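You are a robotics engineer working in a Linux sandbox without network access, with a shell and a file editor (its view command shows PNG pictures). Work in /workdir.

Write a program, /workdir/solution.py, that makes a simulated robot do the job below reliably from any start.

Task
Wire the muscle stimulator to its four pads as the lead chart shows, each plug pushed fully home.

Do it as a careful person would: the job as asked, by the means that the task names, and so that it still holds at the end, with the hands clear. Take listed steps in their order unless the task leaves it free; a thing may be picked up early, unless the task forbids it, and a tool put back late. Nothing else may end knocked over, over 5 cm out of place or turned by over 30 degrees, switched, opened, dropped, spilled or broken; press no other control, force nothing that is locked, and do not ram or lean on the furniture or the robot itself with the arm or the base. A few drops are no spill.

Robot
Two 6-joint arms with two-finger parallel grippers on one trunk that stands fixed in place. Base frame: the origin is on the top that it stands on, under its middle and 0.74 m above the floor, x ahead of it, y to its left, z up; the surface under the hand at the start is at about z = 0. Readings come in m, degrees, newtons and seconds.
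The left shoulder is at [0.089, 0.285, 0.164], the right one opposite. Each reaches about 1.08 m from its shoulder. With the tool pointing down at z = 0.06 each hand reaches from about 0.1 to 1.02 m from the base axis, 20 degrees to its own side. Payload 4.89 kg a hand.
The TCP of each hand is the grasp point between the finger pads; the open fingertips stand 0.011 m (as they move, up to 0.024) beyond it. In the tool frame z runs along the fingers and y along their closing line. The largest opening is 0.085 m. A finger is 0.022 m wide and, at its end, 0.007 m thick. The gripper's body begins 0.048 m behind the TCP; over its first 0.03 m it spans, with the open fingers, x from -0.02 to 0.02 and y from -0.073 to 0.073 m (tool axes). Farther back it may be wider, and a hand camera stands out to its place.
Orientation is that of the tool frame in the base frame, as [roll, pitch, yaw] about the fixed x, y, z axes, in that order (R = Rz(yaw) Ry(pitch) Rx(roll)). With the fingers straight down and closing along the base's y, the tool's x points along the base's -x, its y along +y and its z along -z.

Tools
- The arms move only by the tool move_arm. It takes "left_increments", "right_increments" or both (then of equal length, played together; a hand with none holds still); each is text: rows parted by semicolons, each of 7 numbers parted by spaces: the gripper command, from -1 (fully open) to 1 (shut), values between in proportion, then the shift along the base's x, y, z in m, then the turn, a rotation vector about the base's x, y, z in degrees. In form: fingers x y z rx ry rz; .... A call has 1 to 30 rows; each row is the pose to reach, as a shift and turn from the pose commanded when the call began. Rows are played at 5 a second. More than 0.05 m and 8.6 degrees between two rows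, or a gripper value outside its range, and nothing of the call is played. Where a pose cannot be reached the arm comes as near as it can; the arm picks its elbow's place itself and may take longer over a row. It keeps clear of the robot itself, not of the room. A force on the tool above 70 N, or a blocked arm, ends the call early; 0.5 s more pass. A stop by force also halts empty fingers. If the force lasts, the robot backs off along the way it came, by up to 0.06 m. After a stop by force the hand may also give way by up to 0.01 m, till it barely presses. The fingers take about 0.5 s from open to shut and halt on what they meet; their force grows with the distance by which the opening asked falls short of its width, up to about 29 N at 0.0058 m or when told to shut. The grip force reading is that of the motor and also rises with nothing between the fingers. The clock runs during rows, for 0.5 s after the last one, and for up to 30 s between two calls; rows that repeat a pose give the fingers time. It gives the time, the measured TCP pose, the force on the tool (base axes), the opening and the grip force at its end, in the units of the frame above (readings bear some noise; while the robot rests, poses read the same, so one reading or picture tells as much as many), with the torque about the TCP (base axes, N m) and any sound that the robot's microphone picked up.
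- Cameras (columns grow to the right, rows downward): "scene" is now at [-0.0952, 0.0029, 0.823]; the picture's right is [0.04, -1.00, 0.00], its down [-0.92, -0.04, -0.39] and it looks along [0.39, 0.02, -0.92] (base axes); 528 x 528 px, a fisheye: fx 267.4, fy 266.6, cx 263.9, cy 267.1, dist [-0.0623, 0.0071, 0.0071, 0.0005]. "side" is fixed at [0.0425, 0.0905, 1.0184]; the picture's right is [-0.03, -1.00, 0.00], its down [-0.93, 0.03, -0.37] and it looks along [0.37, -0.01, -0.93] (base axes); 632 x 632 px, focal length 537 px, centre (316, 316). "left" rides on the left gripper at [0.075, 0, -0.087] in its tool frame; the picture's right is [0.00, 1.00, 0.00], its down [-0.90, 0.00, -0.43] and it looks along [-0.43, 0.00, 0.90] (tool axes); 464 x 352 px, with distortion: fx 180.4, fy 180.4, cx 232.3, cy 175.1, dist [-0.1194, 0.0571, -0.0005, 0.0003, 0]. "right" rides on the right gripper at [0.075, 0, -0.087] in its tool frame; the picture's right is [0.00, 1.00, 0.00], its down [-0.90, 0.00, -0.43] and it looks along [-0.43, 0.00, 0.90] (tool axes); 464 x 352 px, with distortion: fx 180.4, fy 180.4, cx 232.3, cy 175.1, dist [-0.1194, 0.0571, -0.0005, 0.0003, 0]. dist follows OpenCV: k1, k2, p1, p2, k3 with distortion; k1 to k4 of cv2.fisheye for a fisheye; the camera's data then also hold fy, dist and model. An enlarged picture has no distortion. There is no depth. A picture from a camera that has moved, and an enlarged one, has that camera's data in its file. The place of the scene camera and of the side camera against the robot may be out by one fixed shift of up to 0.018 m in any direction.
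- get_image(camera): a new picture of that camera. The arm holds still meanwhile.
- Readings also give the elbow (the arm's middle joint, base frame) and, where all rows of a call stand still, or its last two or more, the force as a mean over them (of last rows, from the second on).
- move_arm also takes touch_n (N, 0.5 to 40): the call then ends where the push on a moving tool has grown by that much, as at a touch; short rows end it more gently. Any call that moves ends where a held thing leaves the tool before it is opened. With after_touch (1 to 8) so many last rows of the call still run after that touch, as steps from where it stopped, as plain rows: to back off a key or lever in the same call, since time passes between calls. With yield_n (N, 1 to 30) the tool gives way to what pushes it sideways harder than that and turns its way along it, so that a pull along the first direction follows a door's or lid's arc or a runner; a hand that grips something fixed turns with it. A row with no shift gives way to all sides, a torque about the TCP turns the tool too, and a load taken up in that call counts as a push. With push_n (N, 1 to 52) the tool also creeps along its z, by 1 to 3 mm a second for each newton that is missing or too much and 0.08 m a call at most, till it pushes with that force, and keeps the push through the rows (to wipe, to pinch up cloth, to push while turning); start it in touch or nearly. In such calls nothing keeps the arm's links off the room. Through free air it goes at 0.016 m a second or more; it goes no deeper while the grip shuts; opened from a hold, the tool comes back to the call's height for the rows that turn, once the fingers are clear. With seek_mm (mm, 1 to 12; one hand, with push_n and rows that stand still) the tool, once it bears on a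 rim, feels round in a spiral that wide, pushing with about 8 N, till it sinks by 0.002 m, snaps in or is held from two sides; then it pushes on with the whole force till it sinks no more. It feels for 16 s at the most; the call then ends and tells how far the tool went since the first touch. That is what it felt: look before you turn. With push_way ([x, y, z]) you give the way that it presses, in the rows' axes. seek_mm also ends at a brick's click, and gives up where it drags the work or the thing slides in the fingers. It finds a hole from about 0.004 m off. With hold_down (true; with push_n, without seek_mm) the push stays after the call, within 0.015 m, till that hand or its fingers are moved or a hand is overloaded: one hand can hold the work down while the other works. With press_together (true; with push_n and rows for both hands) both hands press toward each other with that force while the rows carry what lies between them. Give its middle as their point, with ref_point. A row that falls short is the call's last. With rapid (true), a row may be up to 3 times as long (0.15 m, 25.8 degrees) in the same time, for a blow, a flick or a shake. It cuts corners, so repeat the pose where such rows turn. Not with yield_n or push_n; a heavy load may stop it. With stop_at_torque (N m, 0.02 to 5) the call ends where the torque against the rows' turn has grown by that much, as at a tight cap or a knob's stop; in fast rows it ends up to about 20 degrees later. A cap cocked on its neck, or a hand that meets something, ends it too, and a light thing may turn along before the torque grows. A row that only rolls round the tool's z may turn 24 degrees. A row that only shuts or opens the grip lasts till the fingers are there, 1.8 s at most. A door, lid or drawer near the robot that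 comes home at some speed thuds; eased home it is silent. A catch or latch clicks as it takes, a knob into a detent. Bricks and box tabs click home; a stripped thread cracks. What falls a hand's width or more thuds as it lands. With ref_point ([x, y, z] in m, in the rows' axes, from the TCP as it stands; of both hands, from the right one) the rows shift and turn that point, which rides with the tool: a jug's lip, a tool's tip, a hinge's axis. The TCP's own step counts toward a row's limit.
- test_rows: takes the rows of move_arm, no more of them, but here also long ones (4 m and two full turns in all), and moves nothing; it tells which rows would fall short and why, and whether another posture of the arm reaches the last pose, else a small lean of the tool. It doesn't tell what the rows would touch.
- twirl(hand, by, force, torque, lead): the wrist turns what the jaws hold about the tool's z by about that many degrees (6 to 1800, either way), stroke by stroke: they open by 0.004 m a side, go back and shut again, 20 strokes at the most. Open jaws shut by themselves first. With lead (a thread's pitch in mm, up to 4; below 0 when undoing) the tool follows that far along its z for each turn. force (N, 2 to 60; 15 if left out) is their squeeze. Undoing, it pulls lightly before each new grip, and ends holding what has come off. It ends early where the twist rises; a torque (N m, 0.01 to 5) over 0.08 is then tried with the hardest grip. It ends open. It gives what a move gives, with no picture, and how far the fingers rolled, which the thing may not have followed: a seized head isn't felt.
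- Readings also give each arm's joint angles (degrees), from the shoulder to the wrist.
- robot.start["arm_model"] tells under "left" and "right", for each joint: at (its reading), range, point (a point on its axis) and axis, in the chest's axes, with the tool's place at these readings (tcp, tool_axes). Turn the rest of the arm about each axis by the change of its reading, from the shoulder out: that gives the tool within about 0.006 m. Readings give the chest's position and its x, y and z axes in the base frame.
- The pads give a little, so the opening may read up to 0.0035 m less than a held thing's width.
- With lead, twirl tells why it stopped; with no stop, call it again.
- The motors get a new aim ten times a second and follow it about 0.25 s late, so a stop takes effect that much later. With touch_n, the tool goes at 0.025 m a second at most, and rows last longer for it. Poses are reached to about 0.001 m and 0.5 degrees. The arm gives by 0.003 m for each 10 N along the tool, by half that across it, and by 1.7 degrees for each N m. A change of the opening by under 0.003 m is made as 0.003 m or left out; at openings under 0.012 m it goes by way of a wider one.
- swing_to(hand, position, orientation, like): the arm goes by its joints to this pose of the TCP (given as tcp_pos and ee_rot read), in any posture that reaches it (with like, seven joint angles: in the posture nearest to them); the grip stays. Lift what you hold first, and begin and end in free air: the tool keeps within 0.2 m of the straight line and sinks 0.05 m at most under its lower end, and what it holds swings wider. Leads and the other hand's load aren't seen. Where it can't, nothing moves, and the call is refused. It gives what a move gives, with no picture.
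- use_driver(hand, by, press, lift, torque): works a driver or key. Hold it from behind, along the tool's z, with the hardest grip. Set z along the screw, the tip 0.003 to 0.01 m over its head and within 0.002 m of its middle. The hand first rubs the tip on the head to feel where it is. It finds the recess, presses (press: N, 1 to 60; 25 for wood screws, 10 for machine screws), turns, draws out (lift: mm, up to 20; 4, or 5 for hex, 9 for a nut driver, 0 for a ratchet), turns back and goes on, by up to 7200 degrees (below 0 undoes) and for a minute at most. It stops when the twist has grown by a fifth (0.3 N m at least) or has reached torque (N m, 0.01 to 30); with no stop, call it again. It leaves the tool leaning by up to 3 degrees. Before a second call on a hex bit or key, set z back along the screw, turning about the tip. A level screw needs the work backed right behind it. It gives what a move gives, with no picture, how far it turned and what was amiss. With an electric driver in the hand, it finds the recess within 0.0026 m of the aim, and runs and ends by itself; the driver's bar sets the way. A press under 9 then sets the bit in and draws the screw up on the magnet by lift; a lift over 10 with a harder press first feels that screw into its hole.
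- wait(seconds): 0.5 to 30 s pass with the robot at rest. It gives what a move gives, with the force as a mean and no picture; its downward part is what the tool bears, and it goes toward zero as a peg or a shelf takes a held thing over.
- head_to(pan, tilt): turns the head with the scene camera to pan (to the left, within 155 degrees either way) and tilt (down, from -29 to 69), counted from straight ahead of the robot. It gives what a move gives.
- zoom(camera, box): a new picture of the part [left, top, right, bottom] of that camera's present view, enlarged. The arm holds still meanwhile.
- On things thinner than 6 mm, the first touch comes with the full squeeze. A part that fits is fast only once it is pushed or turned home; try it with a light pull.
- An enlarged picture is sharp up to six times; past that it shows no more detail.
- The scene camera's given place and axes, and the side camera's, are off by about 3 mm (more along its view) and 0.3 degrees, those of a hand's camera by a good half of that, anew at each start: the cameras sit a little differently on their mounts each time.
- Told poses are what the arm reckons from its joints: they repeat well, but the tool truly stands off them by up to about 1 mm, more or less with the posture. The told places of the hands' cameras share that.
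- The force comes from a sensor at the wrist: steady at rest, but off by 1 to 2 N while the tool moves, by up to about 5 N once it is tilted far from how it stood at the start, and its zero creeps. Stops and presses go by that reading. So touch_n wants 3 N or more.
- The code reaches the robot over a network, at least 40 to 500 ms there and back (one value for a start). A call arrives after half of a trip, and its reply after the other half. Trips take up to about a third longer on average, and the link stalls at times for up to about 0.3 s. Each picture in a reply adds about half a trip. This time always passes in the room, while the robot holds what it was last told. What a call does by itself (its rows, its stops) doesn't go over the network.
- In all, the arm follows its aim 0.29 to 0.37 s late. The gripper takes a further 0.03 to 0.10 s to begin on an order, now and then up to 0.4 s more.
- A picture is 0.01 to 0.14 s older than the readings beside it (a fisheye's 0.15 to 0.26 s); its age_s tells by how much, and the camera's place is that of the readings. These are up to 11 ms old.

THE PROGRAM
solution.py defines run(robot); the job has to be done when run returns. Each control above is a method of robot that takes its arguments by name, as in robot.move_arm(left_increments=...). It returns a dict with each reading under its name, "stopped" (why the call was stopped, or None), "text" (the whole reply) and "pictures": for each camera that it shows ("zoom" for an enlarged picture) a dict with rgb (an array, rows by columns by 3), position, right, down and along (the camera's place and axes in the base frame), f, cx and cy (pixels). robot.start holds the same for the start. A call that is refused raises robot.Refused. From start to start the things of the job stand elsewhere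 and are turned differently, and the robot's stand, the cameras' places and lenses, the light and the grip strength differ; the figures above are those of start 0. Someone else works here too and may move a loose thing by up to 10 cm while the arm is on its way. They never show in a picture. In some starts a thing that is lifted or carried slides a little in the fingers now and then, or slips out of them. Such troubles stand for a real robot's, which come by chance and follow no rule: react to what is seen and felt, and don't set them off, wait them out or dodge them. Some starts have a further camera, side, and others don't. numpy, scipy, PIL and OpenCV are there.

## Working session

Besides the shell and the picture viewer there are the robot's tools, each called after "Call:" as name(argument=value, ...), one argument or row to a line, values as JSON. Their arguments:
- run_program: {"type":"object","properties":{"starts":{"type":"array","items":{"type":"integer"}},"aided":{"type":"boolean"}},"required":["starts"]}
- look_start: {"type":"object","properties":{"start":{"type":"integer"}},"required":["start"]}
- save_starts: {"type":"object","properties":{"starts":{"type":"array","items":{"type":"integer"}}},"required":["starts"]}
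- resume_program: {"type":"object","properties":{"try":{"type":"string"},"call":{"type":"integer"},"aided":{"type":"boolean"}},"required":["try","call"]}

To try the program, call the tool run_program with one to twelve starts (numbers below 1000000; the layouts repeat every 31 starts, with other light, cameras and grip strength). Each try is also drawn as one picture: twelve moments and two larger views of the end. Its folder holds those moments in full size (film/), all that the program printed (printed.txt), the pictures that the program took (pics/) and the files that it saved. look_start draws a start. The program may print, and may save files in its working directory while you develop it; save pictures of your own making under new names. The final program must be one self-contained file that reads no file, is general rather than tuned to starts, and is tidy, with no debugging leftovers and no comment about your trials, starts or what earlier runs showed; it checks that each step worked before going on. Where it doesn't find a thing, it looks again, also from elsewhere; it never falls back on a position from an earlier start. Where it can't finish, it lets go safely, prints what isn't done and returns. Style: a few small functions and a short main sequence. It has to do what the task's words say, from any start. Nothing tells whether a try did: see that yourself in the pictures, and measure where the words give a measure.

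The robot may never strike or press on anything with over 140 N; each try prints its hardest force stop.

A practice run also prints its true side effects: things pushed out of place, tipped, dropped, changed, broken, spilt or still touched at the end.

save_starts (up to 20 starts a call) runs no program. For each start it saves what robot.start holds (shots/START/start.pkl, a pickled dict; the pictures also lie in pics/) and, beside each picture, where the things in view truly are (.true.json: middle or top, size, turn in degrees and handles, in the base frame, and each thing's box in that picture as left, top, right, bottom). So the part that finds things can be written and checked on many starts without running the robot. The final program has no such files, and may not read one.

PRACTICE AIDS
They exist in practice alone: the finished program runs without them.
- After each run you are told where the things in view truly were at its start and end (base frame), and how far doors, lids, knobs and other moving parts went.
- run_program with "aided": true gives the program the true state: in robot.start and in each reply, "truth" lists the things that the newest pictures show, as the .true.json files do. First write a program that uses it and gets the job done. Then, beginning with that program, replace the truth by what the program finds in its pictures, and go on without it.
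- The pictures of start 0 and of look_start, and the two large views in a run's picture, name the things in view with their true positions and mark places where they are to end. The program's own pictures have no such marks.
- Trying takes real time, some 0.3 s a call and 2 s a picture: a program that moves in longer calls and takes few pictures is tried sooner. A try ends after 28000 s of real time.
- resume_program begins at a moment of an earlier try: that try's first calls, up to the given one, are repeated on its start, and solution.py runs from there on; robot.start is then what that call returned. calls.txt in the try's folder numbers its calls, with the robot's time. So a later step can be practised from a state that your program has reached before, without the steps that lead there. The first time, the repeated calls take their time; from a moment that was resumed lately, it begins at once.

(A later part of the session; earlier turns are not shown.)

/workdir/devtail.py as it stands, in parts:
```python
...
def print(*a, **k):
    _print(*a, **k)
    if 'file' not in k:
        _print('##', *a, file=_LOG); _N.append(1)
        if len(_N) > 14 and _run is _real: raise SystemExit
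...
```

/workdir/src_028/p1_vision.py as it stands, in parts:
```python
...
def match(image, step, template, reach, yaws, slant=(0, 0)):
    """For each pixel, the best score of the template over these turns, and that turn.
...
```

```bash
cd /workdir && cat lg.sh; grep -n -E "pinch|move_lead|tip_up|bear_down" runs/028_start6/log.txt | cut -c1-230 | head -70
```

```text
#!/bin/bash
grep -v -E "look_over|^    \('(pad|output)', np|^ +\[|travel<park|clear_the_view|^## \[" runs/$1/log.txt | sed -E "s/<take_step//; s/<trial//; s/<run//g; s/array//g; s/np.float64//g; s/\{.*\}//; s/the commanded pose.*//; s/the force on the tool changed by as much as was asked/TOUCH/" | cut -c1-${2:-190}
58:    ('pinch', 'left', array([0.408 , 0.6685, 0.    , 0.    ]), (0, 0), array([0.1871, 0.6589]), None)
60:    ('work', 'green', ['pad', 'output'], 'move_lead', array([0.408 , 0.6685, 0.    , 0.    ]), '')
61:38 t90 travel<pinch<move_lead l [0.3996 0.1921 0.46  ] [-178, 1, -133] F [0.4, 0.8, 0.1] w 0.02 0.0   
62:39 t95 travel<pinch<move_lead l [0.3973 0.6547 0.1733] [-176, -3, 0] F [1.0, 0.1, -0.4] w 0.02 0.1   
63:40 t96 travel<pinch<move_lead l [0.4077 0.6679 0.1135] [180, 0, 0] F [0.1, 0.0, 0.4] w 0.02 0.1   
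64:41 z017 look<sight<pinch left real 85
65:42 t98 come_down<pinch<move_lead l [0.4088 0.6711 0.0438] [-180, 0, -9] F [0.7, 0.0, 0.3] w 0.02 0.1   
66:43 t101 come_down<pinch<move_lead l [0.409  0.6711 0.0239] [-180, 0, -9] F [1.0, 0.2, 1.5] w 0.02 0.1   row 6 (left hand): TOUCH; the c
67:44 t102 grip<take<pinch l [0.409  0.6711 0.0243] [-180, 0, -9] F [1.2, 0.1, 2.4] w 0.0028 36.2   
68:45 t103 pinch<move_lead<take_step l [0.4091 0.6709 0.0283] [-180, 0, -9] F [0.7, -0.5, -1.0] w 0.0024 36.9   
69:46 t110 move_lead<take_step<run l [0.4086 0.6706 0.1754] [-180, 0, -9] F [1.0, 0.5, -0.1] w 0.0013 36.8   
70:47 t118 move_lead<take_step<run l [0.4088 0.6706 0.3465] [-180, 0, -9] F [1.2, 0.7, -0.2] w 0.0 36.7   
71:48 t124 move_lead<take_step<run l [0.4093 0.6716 0.4888] [-180, 0, -9] F [0.8, 0.8, -0.4] w 0.0 37.1   
72:49 t130 move_lead<take_step<run l [0.3379 0.2026 0.4893] [-180, 0, -83] F [0.0, 0.7, -0.3] w 0.0 33.8   
73:50 t132 move_lead<take_step<run l [0.3204 0.0803 0.4456] [180, 0, -105] F [0.5, 0.0, 0.1] w 0.0 29.9  ['heard: thud, thud'] row 7 (left hand): the held thing left the tool; the commanded pose is now the 
225:    ('pinch', 'right', array([  0.408 ,  -0.0395,   0.    , 140.    ]), (0, 0), array([ 0.1573, -0.0378]), None)
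227:    ('work', 'blue', ['pad', 'output'], 'move_lead', array([  0.408 ,  -0.0395,   0.    , 140.    ]), '')
228:148 t320 travel<pinch<move_lead r [0.3762 0.0079 0.1946] [-180, 0, 157] F [-0.5, -0.8, 1.3] w 0.02 0.1   
229:149 t321 travel<pinch<move_lead r [ 0.4085 -0.0394  0.1133] [180, 0, 140] F [-0.6, -0.6, 0.5] w 0.02 0.0   
230:150 z056 look<sight<pinch right real 402
231:151 t323 come_down<pinch<move_lead r [ 0.4096 -0.0399  0.0447] [180, 0, 146] F [-0.9, -0.8, 1.1] w 0.02 0.1   
232:152 t326 come_down<pinch<move_lead r [ 0.4097 -0.0401  0.0241] [180, 0, 146] F [-0.1, -0.5, 2.0] w 0.02 0.0   row 6 (right hand): TOUCH; the 
233:153 t327 grip<take<pinch r [ 0.4096 -0.0401  0.0244] [180, 0, 146] F [-1.3, -0.3, 1.8] w 0.0028 37.2   
234:154 t328 pinch<move_lead<take_step r [ 0.4095 -0.0402  0.0285] [180, 0, 146] F [-0.6, -0.9, 0.3] w 0.0028 36.1   
235:155 t336 move_lead<take_step<run r [ 0.4095 -0.0406  0.204 ] [180, 0, 146] F [-0.2, -0.7, 0.2] w 0.0024 36.8   
236:156 t344 move_lead<take_step<run r [ 0.4095 -0.0401  0.375 ] [-180, 0, 146] F [-0.7, -1.1, 0.3] w 0.0024 37.2   
237:157 t348 move_lead<take_step<run r [ 0.4098 -0.0402  0.4599] [-180, 0, 146] F [-0.2, -0.7, -0.4] w 0.0024 37.2   
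238:158 t353 move_lead<take_step<run r [0.1799 0.0397 0.4355] [180, 0, -90] F [-0.4, -1.4, 0.8] w 0.0024 36.7   
239:159 t358 move_lead<take_step<run r [0.4323 0.0403 0.0507] [180, 0, -90] F [-0.5, -1.4, 0.9] w 0.002 36.8   
240:160 t360 move_lead<take_step<run r [0.4505 0.0398 0.0347] [180, 0, -90] F [-0.8, -0.9, 1.2] w 0.002 37.1   
241:161 t361 grip<let_go<move_lead r [0.4503 0.0397 0.0346] [180, 0, -90] F [-0.6, -1.0, 1.0] w 0.026 0.1   
242:162 t363 let_go<move_lead<take_step r [0.4499 0.0394 0.1336] [-180, 0, -90] F [-0.8, -1.2, 0.7] w 0.026 0.0   
312:    ('pinch', 'right', array([ 0.279 ,  0.0595,  0.    , 60.    ]), (180, 0), array([ 0.2278, -0.0193]), None)
314:    ('work', 'blue', ['output'], 'move_lead', array([ 0.279 ,  0.0595,  0.    , 60.    ]), '')
315:206 t438 travel<pinch<move_lead r [0.2724 0.0704 0.1411] [-180, 0, -119] F [-0.8, -0.9, 0.9] w 0.02 0.2   
316:207 t439 travel<pinch<move_lead r [0.2787 0.0597 0.1133] [-180, 0, -120] F [-1.0, -0.8, 0.9] w 0.02 0.1   
317:208 z073 look<sight<pinch right real 610
318:209 t441 come_down<pinch<move_lead r [0.278  0.0589 0.0441] [-180, 0, -120] F [-0.1, -1.3, 0.5] w 0.02 0.0   
319:210 t444 come_down<pinch<move_lead r [0.2781 0.0583 0.0241] [-180, 0, -120] F [0.2, -0.8, 2.1] w 0.02 0.0   row 6 (right hand): TOUCH; the 
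320:211 t445 grip<take<pinch r [0.2781 0.0583 0.0241] [-180, 0, -120] F [0.2, -0.8, 1.2] w 0.002 37.2   
321:212 t446 pinch<move_lead<take_step r [0.2781 0.0581 0.0293] [-180, 0, -120] F [-0.3, -0.9, 0.8] w 0.002 36.6   
322:213 t454 move_lead<take_step<run r [0.278  0.0584 0.1982] [-180, 0, -120] F [-0.7, -1.3, 0.4] w 0.002 37.0   
323:214 t459 move_lead<take_step<run r [0.2778 0.0588 0.304 ] [-180, 0, -120] F [-0.5, -1.2, 0.7] w 0.002 36.9   
324:215 t464 move_lead<take_step<run r [0.1857 0.0804 0.0773] [-180, 0, -180] F [-0.9, -0.7, 0.6] w 0.002 36.9   
325:216 t466 move_lead<take_step<run r [0.2343 0.0799 0.0335] [-180, 0, -180] F [-0.7, -0.8, 1.3] w 0.002 36.8   
326:217 t467 grip<let_go<move_lead r [0.2341 0.0799 0.0336] [-180, 0, 180] F [-0.9, -0.3, 1.9] w 0.026 0.1   
327:218 t469 let_go<move_lead<take_step r [0.2338 0.08   0.1337] [180, 0, 180] F [-1.2, -0.9, 0.1] w 0.026 0.1   
404:    ('pinch', 'right', array([ 0.231 ,  0.1105,  0.    , 40.    ]), (0, 0), array([0.1453, 0.1032]), None)
406:    ('work', 'blue', ['output'], 'move_lead', array([ 0.231 ,  0.1105,  0.    , 40.    ]), '')
407:264 t547 travel<pinch<move_lead r [0.2242 0.118  0.1425] [180, 0, 34] F [0.1, -0.5, 0.7] w 0.02 0.0   
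408:265 t548 travel<pinch<move_lead r [0.2311 0.1108 0.1133] [-180, 0, 40] F [0.0, -0.7, 0.9] w 0.02 0.0   
409:266 z095 look<sight<pinch right real 789
410:267 t550 come_down<pinch<move_lead r [0.2309 0.1085 0.0447] [-180, 0, 37] F [-0.7, -0.4, 0.2] w 0.02 0.2   
411:268 t553 come_down<pinch<move_lead r [0.2308 0.1085 0.0242] [-180, 0, 37] F [0.1, -1.4, 2.0] w 0.02 0.7   row 6 (right hand): TOUCH; the 
412:269 t554 grip<take<pinch r [0.2307 0.1084 0.0245] [-180, 0, 37] F [-0.1, -1.5, 1.8] w 0.0028 36.4   
413:270 t555 pinch<move_lead<take_step r [0.2307 0.1082 0.0285] [-180, 0, 37] F [-0.1, -1.4, 0.6] w 0.0028 36.5   
414:271 t563 move_lead<take_step<run r [0.2312 0.1081 0.2072] [-180, 0, 37] F [-0.9, -0.7, 0.6] w 0.0024 36.9   
415:272 t568 move_lead<take_step<run r [0.2311 0.1088 0.2961] [180, 0, 37] F [-0.7, -1.1, 0.1] w 0.0024 36.7   
416:273 t572 move_lead<take_step<run r [0.2261 0.0803 0.0335] [180, 0, 0] F [-1.0, -1.2, 1.1] w 0.0024 36.7   
417:274 t574 grip<let_go<move_lead r [0.2262 0.0803 0.0338] [180, 0, 0] F [-0.1, -1.0, 0.4] w 0.0265 0.1   
418:275 t576 let_go<move_lead<take_step r [0.2259 0.0799 0.134 ] [180, 0, 0] F [0.4, -0.7, 0.4] w 0.0265 0.0   
484:    ('pinch', 'left', array([ 0.2865, -0.0425,  0.    , 60.    ]), (0, -35), array([0.327, 0.075]), None)
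486:    ('work', 'green', ['pad', 'output'], 'move_lead', array([ 0.2865, -0.0425,  0.    , 60.    ]), '')
487:314 t655 travel<pinch<move_lead l [0.3033 0.0113 0.1607] [174, 34, 57] F [2.6, 1.4, 3.8] w 0.0196 0.1   
488:315 t656 travel<pinch<move_lead l [0.3143 0.006  0.099 ] [180, 35, 60] F [2.7, 2.2, 4.3] w 0.0196 0.0   
489:316 z112 look<sight<pinch left real 1011
490:317 t658 come_down<pinch<move_lead l [ 0.2912 -0.0301  0.0447] [180, 35, 60] F [2.1, 1.5, 3.4] w 0.0196 0.1   
491:318 t661 come_down<pinch<move_lead l [ 0.2884 -0.036   0.0259] [180, 35, 60] F [2.8, 1.4, 3.9] w 0.0196 0.1   row 6 (left hand): TOUCH; the c
492:319 t662 grip<take<pinch l [ 0.2884 -0.036   0.0259] [180, 35, 60] F [2.6, 1.6, 4.0] w 0.0028 36.4   
493:320 t663 pinch<move_lead<take_step l [ 0.2883 -0.036   0.0308] [180, 35, 60] F [2.8, 1.3, 2.8] w 0.0028 36.9   
```

```bash
cd /workdir && cat > tm.py <<'E'
import sys,re,collections
for run in sys.argv[1:]:
    T=collections.Counter(); N=collections.Counter(); t0=0; z=0
    for l in open(f'runs/{run}/log.txt'):
        m=re.match(r'\d+ t(\d+) (\S+)',l)
        if m:
            t=int(m.group(1)); k='<'.join(m.group(2).split('<')[:2]); T[k]+=t-t0; N[k]+=1; t0=t
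        elif re.match(r'\d+ z\d+',l): z+=1; real=l.split()[-1]
    print(run,t0,'pics',z,'real',real,[(k,v,N[k]) for k,v in T.most_common(16)])
E
python tm.py 028_start8 028_start1; cat tb.py
```

```text
028_start8 1106 pics 131 real 1769 [('travel<pick_plug', 207, 15), ('move_lead<take_step', 190, 35), ('travel<pinch', 146, 12), ('travel<park', 137, 36), ('travel<carry', 81, 21), ('find_hole<plug_in', 59, 43), ('push_home<plug_in', 36, 16), ('come_down<pick_plug', 28, 16), ('travel<brace', 27, 8), ('come_down<pinch', 20, 12), ('clear_the_view<run', 17, 5), ('grip<take', 16, 14), ('let_go<push_home', 16, 8), ('bear_down<push_home', 16, 6), ('grip<let_go', 14, 15), ('take_aim<plug_in', 14, 8)]
028_start1 801 pics 123 real 1303 [('move_lead<take_step', 137, 25), ('travel<park', 127, 34), ('travel<carry', 88, 22), ('travel<pick_plug', 72, 12), ('travel<pinch', 52, 9), ('find_hole<plug_in', 48, 31), ('push_home<plug_in', 31, 13), ('travel<brace', 27, 8), ('come_down<pick_plug', 26, 16), ('grip<take', 23, 12), ('grip<let_go', 19, 13), ('clear_the_view<run', 18, 5), ('plug_in<take_step', 17, 8), ('bear_down<push_home', 15, 5), ('come_down<pinch', 14, 8), ('take_aim<plug_in', 14, 8)]
import re,sys,collections
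for run in sys.argv[1:]:
    T=collections.Counter(); N=collections.Counter(); t=0; marks=[]
    for l in open(f'runs/{run}/log.txt'):
        m=re.match(r'(\d+) t(\d+) (\S+)',l)
        if m:
            k='<'.join(m.group(3).split('<')[:2]); T[k]+=int(m.group(2))-t; N[k]+=1; t=int(m.group(2))
        m=re.search(r'look_over<survey scene real (\d+)',l)
        if m and (not marks or marks[-1][0]!=t): marks.append((t,int(m.group(1))))
    print(run,[(k,v,N[k]) for k,v in T.most_common(24)]); print(marks)
```

Call:
run_program(
  starts=[6,14,3,5],
  aided=true,
)

```text
start 6: the program ran to its end; ended at 1450 s after 675 calls; force stops 0; side effects: none; picture: runs/030_start6/film.png
truly, at the start (base frame, m): red lead middle [0.207, 0.025, 0.002]; red plug middle [0.103, 0.129, 0.006], turned -122.0 degrees; red plug middle [0.072, 0.095, 0.006], turned -129.0 degrees; blue lead middle [0.305, -0.044, 0.003]; blue plug middle [0.16, 0.007, 0.006], turned -99.0 degrees; blue plug middle [0.159, -0.041, 0.006], turned -107.0 degrees; yellow lead middle [0.459, 0.841, 0.002]; yellow plug middle [0.309, 0.837, 0.006], turned -80.0 degrees; yellow plug middle [0.318, 0.792, 0.006], turned -80.0 degrees; green lead middle [0.326, 0.636, 0.002]; green plug middle [0.187, 0.659, 0.006], turned -106.0 degrees; green plug middle [0.175, 0.616, 0.006], turned -106.0 degrees; lead chart middle [0.491, 0.314, 0.089], turned -83.0 degrees; clear tube middle [0.295, -0.125, 0.064], turned 180.0 degrees; clear tube middle [0.295, -0.185, 0.064], turned 180.0 degrees; pad board middle [0.243, 0.255, 0.014], turned -87.0 degrees
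truly, at the end (base frame, m): red lead middle [0.246, 0.417, 0.054]; red plug middle [0.204, 0.298, 0.04], turned -34.0 degrees; red plug middle [0.27, 0.562, 0.036], turned -96.0 degrees; blue lead middle [0.259, 0.377, 0.072]; blue plug middle [0.282, 0.212, 0.04], turned 172.0 degrees; blue plug middle [0.265, 0.518, 0.036], turned -97.0 degrees; yellow lead middle [0.191, 0.338, 0.03]; yellow plug middle [0.26, 0.475, 0.036], turned -97.0 degrees; yellow plug middle [0.209, 0.208, 0.04], turned -172.0 degrees; green lead middle [0.232, 0.342, 0.029]; green plug middle [0.254, 0.431, 0.036], turned -97.0 degrees; green plug middle [0.278, 0.302, 0.04], turned -35.0 degrees
yellow lead: the left arm did not get there: None
yellow lead: the right arm did not get there: None
yellow lead: the yellow plug is not where it should be
yellow lead: the yellow plug is not where it should be
yellow lead: the yellow plug is not in the fingers
yellow lead: the yellow plug is not in the fingers
yellow lead: the yellow plug is not where it should be
yellow lead: the yellow plug is not where it should be

start 14: the program ran to its end; ended at 1361 s after 690 calls; force stops 0; side effects: stim red lead a is still touched; stim red lead is still touched; picture: runs/030_start14/film.png
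truly, at the start (base frame, m): red lead middle [0.239, 0.173, 0.013]; red plug middle [0.121, 0.124, 0.006], turned -58.0 degrees; red plug middle [0.146, 0.085, 0.006], turned -58.0 degrees; blue lead middle [0.401, -0.006, 0.002]; blue plug middle [0.253, -0.025, 0.006], turned -74.0 degrees; blue plug middle [0.266, -0.069, 0.006], turned -74.0 degrees; yellow lead middle [0.278, 0.602, 0.002]; yellow plug middle [0.151, 0.68, 0.006], turned -113.0 degrees; yellow plug middle [0.133, 0.637, 0.006], turned -113.0 degrees; green lead middle [0.289, 0.464, 0.002]; green plug middle [0.185, 0.571, 0.006], turned -127.0 degrees; green plug middle [0.158, 0.535, 0.006], turned -127.0 degrees; lead chart middle [0.487, 0.278, 0.089], turned -83.0 degrees; clear tube middle [0.345, -0.175, 0.064], turned 180.0 degrees; pad board middle [0.272, 0.195, 0.014], turned -87.0 degrees; muscle stimulator middle [0.332, 0.441, 0.038], turned -88.0 degrees
truly, at the end (base frame, m): red lead middle [-0.04, 0.224, 0.41]; red plug middle [-0.076, 0.228, 0.64], turned 16.0 degrees; red plug middle [-0.043, 0.246, 0.14], turned 171.0 degrees; blue lead middle [0.152, 0.298, 0.059]; blue plug middle [0.279, 0.452, 0.036], turned 96.0 degrees; blue plug middle [0.031, 0.183, 0.073], turned 57.0 degrees; yellow lead middle [0.092, 0.289, 0.088]; yellow plug middle [0.284, 0.409, 0.036], turned -81.0 degrees; green lead middle [0.122, 0.289, 0.068]; green plug middle [0.024, 0.264, 0.112], turned -169.0 degrees; green plug middle [0.288, 0.365, 0.036], turned -84.0 degrees
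red lead: the red plug does not enter its hole
red lead: something lies in the way of the fingers
red lead: something lies in the way of the fingers
yellow lead: the right hand does not bear on the stimulator
red lead: something lies in the way of the fingers
red lead: the red plug is not in the fingers
the pad board or the stimulator is not in view
the pad board or the stimulator is not in view
the pad board or the stimulator is not in view
the pad board or the stimulator is not in view
the pad board or the stimulator is not in view
the pad board or the stimulator is not in view
Not done: the red lead into output 1

start 3: the program ran to its end; ended at 812 s after 384 calls; force stops 0; side effects: none; picture: runs/030_start3/film.png
truly, at the start (base frame, m): red lead middle [0.331, -0.249, 0.002]; red plug middle [0.205, -0.191, 0.006], turned -122.0 degrees; red plug middle [0.18, -0.23, 0.006], turned -122.0 degrees; blue lead middle [0.474, -0.312, 0.002]; blue plug middle [0.327, -0.29, 0.006], turned -90.0 degrees; blue plug middle [0.327, -0.336, 0.006], turned -90.0 degrees; yellow lead middle [0.38, 0.563, 0.002]; yellow plug middle [0.234, 0.531, 0.006], turned -69.0 degrees; yellow plug middle [0.251, 0.488, 0.006], turned -69.0 degrees; green lead middle [0.242, 0.353, 0.002]; green plug middle [0.138, 0.245, 0.006], turned -53.0 degrees; lead chart middle [0.622, 0.042, 0.089], turned -86.0 degrees; muscle stimulator middle [0.382, 0.198, 0.037], turned -96.0 degrees
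truly, at the end (base frame, m): red lead middle [0.228, 0.163, 0.048]; red plug middle [0.129, 0.093, 0.041], turned 17.0 degrees; red plug middle [0.326, 0.272, 0.036], turned -96.0 degrees; blue lead middle [0.251, 0.164, 0.045]; blue plug middle [0.227, 0.029, 0.04], turned -9.0 degrees; blue plug middle [0.32, 0.228, 0.036], turned -97.0 degrees; yellow lead middle [0.266, 0.087, 0.053]; yellow plug middle [0.314, 0.185, 0.036], turned 83.0 degrees; yellow plug middle [0.156, 0.007, 0.04], turned 66.0 degrees; green lead middle [0.189, 0.209, 0.022]; green plug middle [0.309, 0.141, 0.036], turned 83.0 degrees

start 5: the program ran to its end; ended at 1426 s after 704 calls; force stops 0; side effects: none; picture: runs/030_start5/film.png
truly, at the start (base frame, m): red lead middle [0.409, -0.076, 0.002]; red plug middle [0.283, 0.004, 0.006], turned -113.0 degrees; red plug middle [0.264, -0.038, 0.006], turned -113.0 degrees; blue lead middle [0.305, -0.141, 0.002]; blue plug middle [0.172, -0.099, 0.006], turned -115.0 degrees; blue plug middle [0.153, -0.141, 0.006], turned -115.0 degrees; yellow lead middle [0.306, 0.641, 0.002]; yellow plug middle [0.164, 0.686, 0.006], turned -99.0 degrees; yellow plug middle [0.157, 0.641, 0.006], turned -99.0 degrees; green lead middle [0.474, 0.59, 0.002]; green plug middle [0.325, 0.58, 0.006], turned -78.0 degrees; green plug middle [0.335, 0.536, 0.006], turned -78.0 degrees; lead chart middle [0.499, 0.282, 0.089], turned -108.0 degrees; pad board middle [0.236, 0.157, 0.014], turned -85.0 degrees; clear tube middle [0.345, -0.225, 0.064], turned 180.0 degrees; clear tube middle [0.345, -0.285, 0.064], turned 180.0 degrees
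truly, at the end (base frame, m): red lead middle [0.185, 0.388, 0.039]; red plug middle [0.196, 0.199, 0.04], turned -18.0 degrees; red plug middle [0.278, 0.462, 0.036], turned 91.0 degrees; blue lead middle [0.279, 0.273, 0.029]; blue plug middle [0.277, 0.115, 0.04], turned -4.0 degrees; blue plug middle [0.281, 0.417, 0.036], turned -87.0 degrees; yellow lead middle [0.227, 0.219, 0.035]; yellow plug middle [0.283, 0.373, 0.036], turned 93.0 degrees; yellow plug middle [0.203, 0.109, 0.04], turned -8.0 degrees; green lead middle [0.318, 0.317, 0.076]; green plug middle [0.269, 0.205, 0.04], turned -22.0 degrees; green plug middle [0.286, 0.329, 0.036], turned -87.0 degrees; muscle stimulator middle [0.349, 0.399, 0.037], turned -87.0 degrees; lead chart middle [0.499, 0.282, 0.089], turned -108.0 degrees; pad board middle [0.236, 0.157, 0.014], turned -85.0 degrees
red lead: the left arm did not get there: None
green lead: the pad board is not where it was
red lead: there is no room for the hand
red lead: the red lead is not where it was
red lead: the red lead is not where it was
red lead: the red lead is not where it was
red lead: the red lead is not where it was
red lead: the red lead is not where it was
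red lead: the red lead is not where it was
red lead: the red lead is not where it was
red lead: there is no room for the hand
red lead: the red lead is not where it was
red lead: there is no room for the hand
red lead: something lies in the way of the fingers
red lead: the red lead is not where it was
```

```bash
cd /workdir && for r in 6 14 5 3; do echo == $r; grep -E "^##|'work'|'gap'.*[1-9]" runs/030_start$r/log.txt | sed -E "s/array//g; s/np.float64//g" | cut -c1-170; done
```

```text
== 6
    ('work', 'green', ['pad', 'output'], 'slide_back', ([ 0.294,  0.49 ,  0.   , -3.   ]), ((0.03300000000000003),))
    ('work', 'green', ['pad', 'output'], 'move_lead', ([0.4035, 0.6685, 0.    , 0.    ]), '')
    ('work', 'green', ['pad', 'output'], 'plug_in', ([  0.3345,   0.0115,   0.    , 190.    ]), ('pad', 'right', 48))
    ('gap', 'red', (0.0))
    ('gap', 'blue', (0.0))
    ('gap', 'yellow', (0.0))
    ('gap', 'green', (4.4))
    ('work', 'green', ['output'], 'move_lead', ([ 0.3615,  0.2725,  0.    , 90.    ]), '')
    ('work', 'green', ['output'], 'plug_in', ([  0.453,   0.094,   0.   , 210.   ]), ('output', 'right', -20))
    ('work', 'red', ['pad', 'output'], 'plug_in', ([  0.1065,   0.1285,   0.    , 150.    ]), ('pad', 'left', 48))
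    ('gap', 'red', (0.0))
    ('gap', 'blue', (0.0))
    ('gap', 'yellow', (0.0))
    ('gap', 'green', (33.3))
    ('gap', 'red', (0.0))
    ('gap', 'blue', (0.0))
    ('gap', 'yellow', (0.0))
    ('gap', 'green', (31.3))
    ('gap', 'red', (0.0))
    ('gap', 'blue', (0.0))
    ('gap', 'yellow', (0.0))
    ('gap', 'green', (32.0))
    ('gap', 'red', (0.0))
    ('gap', 'blue', (0.0))
    ('gap', 'yellow', (0.0))
    ('gap', 'green', (31.6))
    ('gap', 'red', (0.0))
    ('gap', 'blue', (0.0))
    ('gap', 'yellow', (0.0))
    ('gap', 'green', (32.4))
    ('work', 'red', ['output'], 'plug_in', ([  0.0765,   0.0865,   0.    , 210.    ]), ('output', 'left', 16))
    ('work', 'blue', ['pad', 'output'], 'plug_in', ([  0.165,   0.01 ,   0.   , 180.   ]), ('pad', 'left', 48))
    ('gap', 'red', (0.0))
    ('gap', 'blue', (0.0))
    ('gap', 'yellow', (0.0))
    ('gap', 'green', (0.0))
    ('work', 'blue', ['output'], 'plug_in', ([  0.177 ,  -0.0485,   0.    , 230.    ]), ('output', 'left', 7))
    ('work', 'yellow', ['pad', 'output'], 'plug_in', ([  0.3135,   0.8365,   0.    , 190.    ]), ('output', 'left', -12))
## yellow lead: the left arm did not get there: None
    ('work', 'yellow', ['pad', 'output'], 'move_lead', ([  0.297 ,   0.7495,   0.    , 100.    ]), '')
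## yellow lead: the right arm did not get there: None
    ('work', 'yellow', ['pad', 'output'], 'move_lead', ([  0.33  ,   0.6925,   0.    , 140.    ]), '')
    ('work', 'yellow', ['pad', 'output'], 'plug_in', ([  0.3255,   0.751 ,   0.    , 190.    ]), ('output', 'left', -20))
## yellow lead: the yellow plug is not where it should be
    ('work', 'yellow', ['pad', 'output'], 'plug_in', ([  0.327 ,   0.7495,   0.    , 200.    ]), ('output', 'left', -12))
## yellow lead: the yellow plug is not where it should be
    ('work', 'yellow', ['pad', 'output'], 'plug_in', ([0.5655, 0.7   , 0.    , 0.    ]), ('output', 'left', -12))
    ('work', 'yellow', ['pad', 'output'], 'push_again', ([0.273 , 0.4719, 0.036 ]), '')
## yellow lead: the yellow plug is not in the fingers
    ('work', 'yellow', ['pad', 'output'], 'push_again', ([0.273 , 0.4719, 0.036 ]), '')
## yellow lead: the yellow plug is not in the fingers
    ('work', 'yellow', ['pad', 'output'], 'plug_in', ([  0.3315,   0.721 ,   0.    , 160.    ]), ('output', 'left', -20))
## yellow lead: the yellow plug is not where it should be
    ('work', 'yellow', ['pad', 'output'], 'plug_in', ([  0.3315,   0.7195,   0.    , 160.    ]), ('output', 'left', -20))
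## yellow lead: the yellow plug is not where it should be
    ('work', 'yellow', ['pad', 'output'], 'move_lead', ([  0.3735,   0.679 ,   0.    , 100.    ]), '')
    ('work', 'yellow', ['pad', 'output'], 'plug_in', ([  0.36  ,   0.6985,   0.    , 150.    ]), ('output', 'left', -12))
    ('work', 'yellow', ['pad'], 'plug_in', ([ 0.426,  0.73 ,  0.   , 80.   ]), ('pad', 'left', 42))
    ('gap', 'red', (0.0))
    ('gap', 'blue', (0.0))
    ('gap', 'yellow', (34.2))
    ('gap', 'red', (0.0))
    ('gap', 'blue', (0.0))
    ('gap', 'yellow', (34.2))
    ('gap', 'red', (0.0))
    ('gap', 'blue', (0.0))
    ('gap', 'yellow', (33.0))
    ('gap', 'red', (0.0))
    ('gap', 'blue', (0.0))
    ('gap', 'yellow', (34.8))
    ('gap', 'red', (0.0))
    ('gap', 'blue', (0.0))
    ('gap', 'yellow', (33.6))
== 14
    ('work', 'green', ['pad', 'output'], 'slide_back', ([0.332, 0.442, 0.   , 3.   ]), ((0.01811943300038296),))
    ('work', 'green', ['pad', 'output'], 'move_lead', ([  0.2385,   0.475 ,   0.    , 150.    ]), '')
    ('work', 'green', ['pad', 'output'], 'plug_in', ([ 0.5985,  0.727 ,  0.    , 80.    ]), ('output', 'left', 16))
    ('work', 'green', ['pad'], 'move_lead', ([  0.4635,   0.511 ,   0.    , 100.    ]), '')
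    ('work', 'green', ['pad'], 'plug_in', ([  0.2685,   0.043 ,   0.    , 160.    ]), ('pad', 'left', 48))
    ('gap', 'red', (0.0))
    ('gap', 'blue', (0.0))
    ('gap', 'yellow', (0.0))
    ('gap', 'green', (25.5))
    ('gap', 'red', (0.0))
    ('gap', 'blue', (0.0))
    ('gap', 'yellow', (0.0))
    ('gap', 'green', (24.1))
    ('gap', 'red', (0.0))
    ('gap', 'blue', (0.0))
    ('gap', 'yellow', (0.0))
    ('gap', 'green', (24.2))
    ('gap', 'red', (0.0))
    ('gap', 'blue', (0.0))
    ('gap', 'yellow', (0.0))
    ('gap', 'green', (23.4))
    ('gap', 'red', (0.0))
    ('gap', 'blue', (0.0))
    ('gap', 'yellow', (0.0))
    ('gap', 'green', (23.5))
    ('work', 'red', ['pad', 'output'], 'move_lead', ([ 0.159 ,  0.1795,  0.    , 90.    ]), '')
    ('work', 'red', ['pad', 'output'], 'plug_in', ([  0.1245,   0.0115,   0.    , 200.    ]), ('pad', 'right', 48))
    ('gap', 'red', (0.0))
    ('gap', 'blue', (0.0))
    ('gap', 'yellow', (0.0))
    ('gap', 'green', (0.0))
    ('gap', 'red', (0.0))
    ('gap', 'blue', (0.0))
    ('gap', 'yellow', (0.0))
    ('gap', 'green', (0.0))
## red lead: the red plug does not enter its hole
    ('work', 'red', ['pad', 'output'], 'plug_in', ([  0.1395,  -0.047 ,   0.    , 250.    ]), ('pad', 'right', 42))
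    ('gap', 'red', (0.0))
    ('gap', 'blue', (0.0))
    ('gap', 'yellow', (0.0))
    ('gap', 'green', (0.0))
    ('work', 'red', ['output'], 'plug_in', ([  0.0645,   0.0655,   0.    , 310.    ]), ('output', 'left', 7))
## red lead: something lies in the way of the fingers
    ('work', 'red', ['output'], 'plug_in', ([  0.0645,   0.0655,   0.    , 310.    ]), ('output', 'left', 7))
## red lead: something lies in the way of the fingers
    ('work', 'yellow', ['pad', 'output'], 'move_lead', ([  0.1965,   0.6625,   0.    , 150.    ]), '')
    ('work', 'yellow', ['pad', 'output'], 'plug_in', ([  0.2625,   0.667 ,   0.    , 190.    ]), ('output', 'left', -12))
## yellow lead: the right hand does not bear on the stimulator
    ('work', 'yellow', ['pad', 'output'], 'plug_in', ([  0.306,   0.646,   0.   , 340.   ]), ('output', 'left', -20))
    ('work', 'yellow', ['pad'], 'move_lead', ([  0.195 ,   0.3775,   0.    , 130.    ]), '')
    ('work', 'yellow', ['pad'], 'move_lead', ([ 0.384 ,  0.6355,  0.    , 60.    ]), '')
    ('work', 'yellow', ['pad'], 'move_lead', ([ 0.285 ,  0.6535,  0.    , 40.    ]), '')
    ('work', 'yellow', ['pad'], 'plug_in', ([  0.198,   0.601,   0.   , 190.   ]), ('pad', 'left', 48))
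    ('gap', 'red', (0.0))
    ('gap', 'blue', (0.0))
    ('gap', 'yellow', (0.0))
    ('gap', 'green', (0.0))
    ('work', 'blue', ['pad', 'output'], 'plug_in', ([  0.267 ,  -0.0665,   0.    , 200.    ]), ('pad', 'right', 48))
    ('gap', 'red', (0.0))
    ('gap', 'blue', (2.4))
    ('gap', 'yellow', (0.0))
    ('gap', 'green', (0.0))
    ('work', 'blue', ['output'], 'plug_in', ([  0.258,  -0.008,   0.   , 240.   ]), ('output', 'left', -12))
    ('work', 'red', ['output'], 'move_lead', ([ 0.0585,  0.1585,  0.    , 60.    ]), '')
    ('work', 'red', ['output'], 'plug_in', ([ 0.1995,  0.049 ,  0.    , 50.    ]), ('output', 'left', -5))
## red lead: something lies in the way of the fingers
    ('work', 'red', ['output'], 'plug_in', ([ 0.1965,  0.049 ,  0.    , 60.    ]), ('output', 'left', -5))
## red lead: the red plug is not in the fingers
## the pad board or the stimulator is not in view
## the pad board or the stimulator is not in view
## the pad board or the stimulator is not in view
## the pad board or the stimulator is not in view
## the pad board or the stimulator is not in view
## the pad board or the stimulator is not in view
## Not done: the red lead into output 1
== 5
    ('work', 'red', ['pad', 'output'], 'slide_back', ([0.318, 0.398, 0.   , 3.   ]), ((0.03300000000000003),))
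    ('work', 'red', ['pad', 'output'], 'plug_in', ([  0.285 ,   0.0055,   0.    , 160.    ]), ('pad', 'right', 48))
    ('gap', 'red', (0.0))
    ('gap', 'blue', (0.0))
    ('gap', 'yellow', (0.0))
    ('gap', 'green', (0.0))
    ('work', 'red', ['output'], 'plug_in', ([  0.2625,  -0.0425,   0.    , 260.    ]), ('output', 'left', -5))
## red lead: the left arm did not get there: None
    ('work', 'red', ['output'], 'plug_in', ([  0.2625,  -0.0395,   0.    , 280.    ]), ('output', 'left', -12))
    ('work', 'blue', ['pad', 'output'], 'move_lead', ([ 0.4155, -0.1415,  0.    , 90.    ]), '')
    ('work', 'blue', ['pad', 'output'], 'plug_in', ([  0.3795,  -0.0065,   0.    , 170.    ]), ('pad', 'left', 48))
    ('gap', 'red', (0.0))
    ('gap', 'blue', (0.0))
    ('gap', 'yellow', (0.0))
    ('gap', 'green', (0.0))
    ('work', 'blue', ['output'], 'plug_in', ([  0.396 ,  -0.1055,   0.    , 350.    ]), ('output', 'left', -12))
    ('work', 'yellow', ['pad', 'output'], 'plug_in', ([  0.1665,   0.6895,   0.    , 170.    ]), ('output', 'left', 7))
    ('work', 'yellow', ['pad'], 'move_lead', ([  0.246,   0.583,   0.   , 150.   ]), '')
    ('work', 'yellow', ['pad'], 'plug_in', ([  0.252,   0.592,   0.   , 200.   ]), ('pad', 'left', 48))
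    ('gap', 'red', (0.0))
    ('gap', 'blue', (0.0))
    ('gap', 'yellow', (33.2))
    ('gap', 'red', (0.0))
    ('gap', 'blue', (0.0))
    ('gap', 'yellow', (17.0))
    ('gap', 'red', (0.0))
    ('gap', 'blue', (0.0))
    ('gap', 'yellow', (36.7))
    ('gap', 'red', (0.0))
    ('gap', 'blue', (0.0))
    ('gap', 'yellow', (60.4))
    ('gap', 'red', (0.0))
    ('gap', 'blue', (0.0))
    ('gap', 'yellow', (60.3))
    ('work', 'green', ['pad', 'output'], 'move_lead', ([ 0.5655,  0.586 ,  0.    , 30.    ]), '')
    ('work', 'green', ['pad', 'output'], 'plug_in', ([  0.303 ,   0.6505,   0.    , 180.    ]), ('output', 'left', 7))
    ('work', 'green', ['pad'], 'plug_in', ([  0.261,   0.583,   0.   , 160.   ]), ('pad', 'left', 36))
## green lead: the pad board is not where it was
    ('work', 'green', ['pad'], 'plug_in', ([  0.261,   0.583,   0.   , 180.   ]), ('pad', 'left', 48))
    ('gap', 'red', (0.0))
    ('gap', 'blue', (1.1))
    ('gap', 'yellow', (21.8))
    ('gap', 'red', (0.0))
    ('gap', 'blue', (0.7))
    ('gap', 'yellow', (20.1))
    ('gap', 'red', (0.0))
    ('gap', 'blue', (1.1))
    ('gap', 'yellow', (21.4))
    ('gap', 'red', (0.0))
    ('gap', 'blue', (0.1))
    ('gap', 'yellow', (18.1))
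    ('gap', 'red', (0.0))
    ('gap', 'blue', (0.3))
    ('gap', 'yellow', (18.2))
    ('work', 'red', [], 'tug_cord', ([ 0.168 ,  0.4945,  0.    , 30.    ]), ((0, -35), ([0.0576, 0.0397, 0.015 ])))
## red lead: there is no room for the hand
    ('work', 'red', [], 'tug_cord', ([  0.198,   0.496,   0.   , 170.   ]), ((0, 35), ([0.0253, 0.0653, 0.015 ])))
    ('work', 'red', [], 'tug_cord', ([  0.2055,   0.3655,   0.    , 170.    ]), ((20, 20), ([ 0.0344, -0.0609,  0.015 ])))
## red lead: the red lead is not where it was
    ('work', 'red', [], 'tug_cord', ([  0.1995,   0.505 ,   0.    , 170.    ]), ((0, 35), ([0.0224, 0.0663, 0.015 ])))
    ('work', 'red', [], 'tug_cord', ([  0.1695,   0.367 ,   0.    , 170.    ]), ((0, 35), ([ 0.063 , -0.0305,  0.015 ])))
## red lead: the red lead is not where it was
    ('work', 'red', [], 'tug_cord', ([  0.219 ,   0.3415,   0.    , 130.    ]), ((0, 20), ([ 0.0282, -0.0641,  0.015 ])))
## red lead: the red lead is not where it was
    ('work', 'red', [], 'tug_cord', ([  0.246 ,   0.2935,   0.    , 100.    ]), ((0, 20), ([ 0.0579, -0.0394,  0.015 ])))
## red lead: the red lead is not where it was
    ('work', 'red', [], 'tug_cord', ([  0.1695,   0.367 ,   0.    , 170.    ]), ((0, 35), ([ 0.063 , -0.0305,  0.015 ])))
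## red lead: the red lead is not where it was
    ('work', 'red', [], 'tug_cord', ([  0.219 ,   0.3415,   0.    , 130.    ]), ((0, 20), ([ 0.0282, -0.0641,  0.015 ])))
## red lead: the red lead is not where it was
    ('work', 'red', [], 'tug_cord', ([0.186 , 0.5125, 0.    , 0.    ]), ((20, -35), ([0.0564, 0.0414, 0.015 ])))
    ('work', 'red', [], 'tug_cord', ([  0.2415,   0.295 ,   0.    , 100.    ]), ((0, 0), ([ 0.0577, -0.0397,  0.015 ])))
## red lead: the red lead is not where it was
    ('work', 'red', [], 'tug_cord', ([ 0.1845,  0.517 ,  0.    , 20.    ]), ((0, -35), ([0.0552, 0.043 , 0.015 ])))
    ('work', 'red', [], 'tug_cord', ([  0.2175,   0.5125,   0.    , 140.    ]), ((0, 35), ([0.0235, 0.066 , 0.015 ])))
## red lead: there is no room for the hand
    ('work', 'red', [], 'tug_cord', ([  0.195 ,   0.3595,   0.    , 150.    ]), ((0, 35), ([ 0.0305, -0.063 ,  0.015 ])))
## red lead: the red lead is not where it was
    ('work', 'red', [], 'tug_cord', ([ 0.168 ,  0.4945,  0.    , 80.    ]), ((-20, -35), ([0.0186, 0.0675, 0.015 ])))
## red lead: there is no room for the hand
    ('work', 'red', [], 'tug_cord', ([ 0.189,  0.523,  0.   , 10.   ]), ((0, -35), ([0.0547, 0.0437, 0.015 ])))
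    ('work', 'red', [], 'tug_cord', ([  0.21  ,   0.5425,   0.    , 140.    ]), ((20, 35), ([0.0542, 0.0443, 0.015 ])))
## red lead: something lies in the way of the fingers
    ('work', 'red', [], 'tug_cord', ([  0.2055,   0.5425,   0.    , 150.    ]), ((20, 35), ([0.0535, 0.0451, 0.015 ])))
    ('work', 'red', [], 'tug_cord', ([0.1875, 0.5425, 0.    , 0.    ]), ((0, -35), ([0.0505, 0.0485, 0.015 ])))
## red lead: the red lead is not where it was
== 3
    ('work', 'green', ['pad', 'output'], 'move_lead', ([ 0.3255,  0.385 ,  0.    , 50.    ]), '')
    ('work', 'green', ['pad', 'output'], 'plug_in', ([  0.3075,   0.328 ,   0.    , 180.    ]), ('output', 'right', -5))
    ('work', 'green', ['pad'], 'plug_in', ([  0.2565,   0.454 ,   0.    , 130.    ]), ('pad', 'right', 48))
    ('gap', 'red', (0.0))
    ('gap', 'blue', (0.0))
    ('gap', 'yellow', (0.0))
    ('gap', 'green', (0.2))
    ('work', 'red', ['pad', 'output'], 'plug_in', ([  0.207,  -0.194,   0.   , 150.   ]), ('pad', 'right', 42))
    ('gap', 'red', (0.0))
    ('gap', 'blue', (0.0))
    ('gap', 'yellow', (0.0))
    ('gap', 'green', (0.0))
    ('work', 'red', ['output'], 'plug_in', ([  0.195 ,  -0.2285,   0.    , 270.    ]), ('output', 'left', 7))
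    ('work', 'blue', ['pad', 'output'], 'move_lead', ([ 0.5625, -0.335 ,  0.    ,  0.    ]), '')
    ('work', 'blue', ['pad', 'output'], 'plug_in', ([  0.3345,  -0.2135,   0.    , 160.    ]), ('pad', 'right', 48))
    ('gap', 'red', (0.0))
    ('gap', 'blue', (0.0))
    ('gap', 'yellow', (0.0))
    ('gap', 'green', (0.0))
    ('work', 'blue', ['output'], 'plug_in', ([  0.3795,  -0.2315,   0.    , 280.    ]), ('output', 'right', 7))
    ('work', 'yellow', ['pad', 'output'], 'move_lead', ([ 0.363 ,  0.5305,  0.    , 20.    ]), '')
    ('work', 'yellow', ['pad', 'output'], 'plug_in', ([  0.4125,   0.415 ,   0.    , 180.    ]), ('output', 'left', 7))
    ('work', 'yellow', ['pad'], 'plug_in', ([ 0.5385,  0.376 ,  0.    , 10.    ]), ('pad', 'right', 42))
    ('gap', 'red', (0.0))
    ('gap', 'blue', (0.0))
    ('gap', 'yellow', (0.0))
    ('gap', 'green', (0.0))
```

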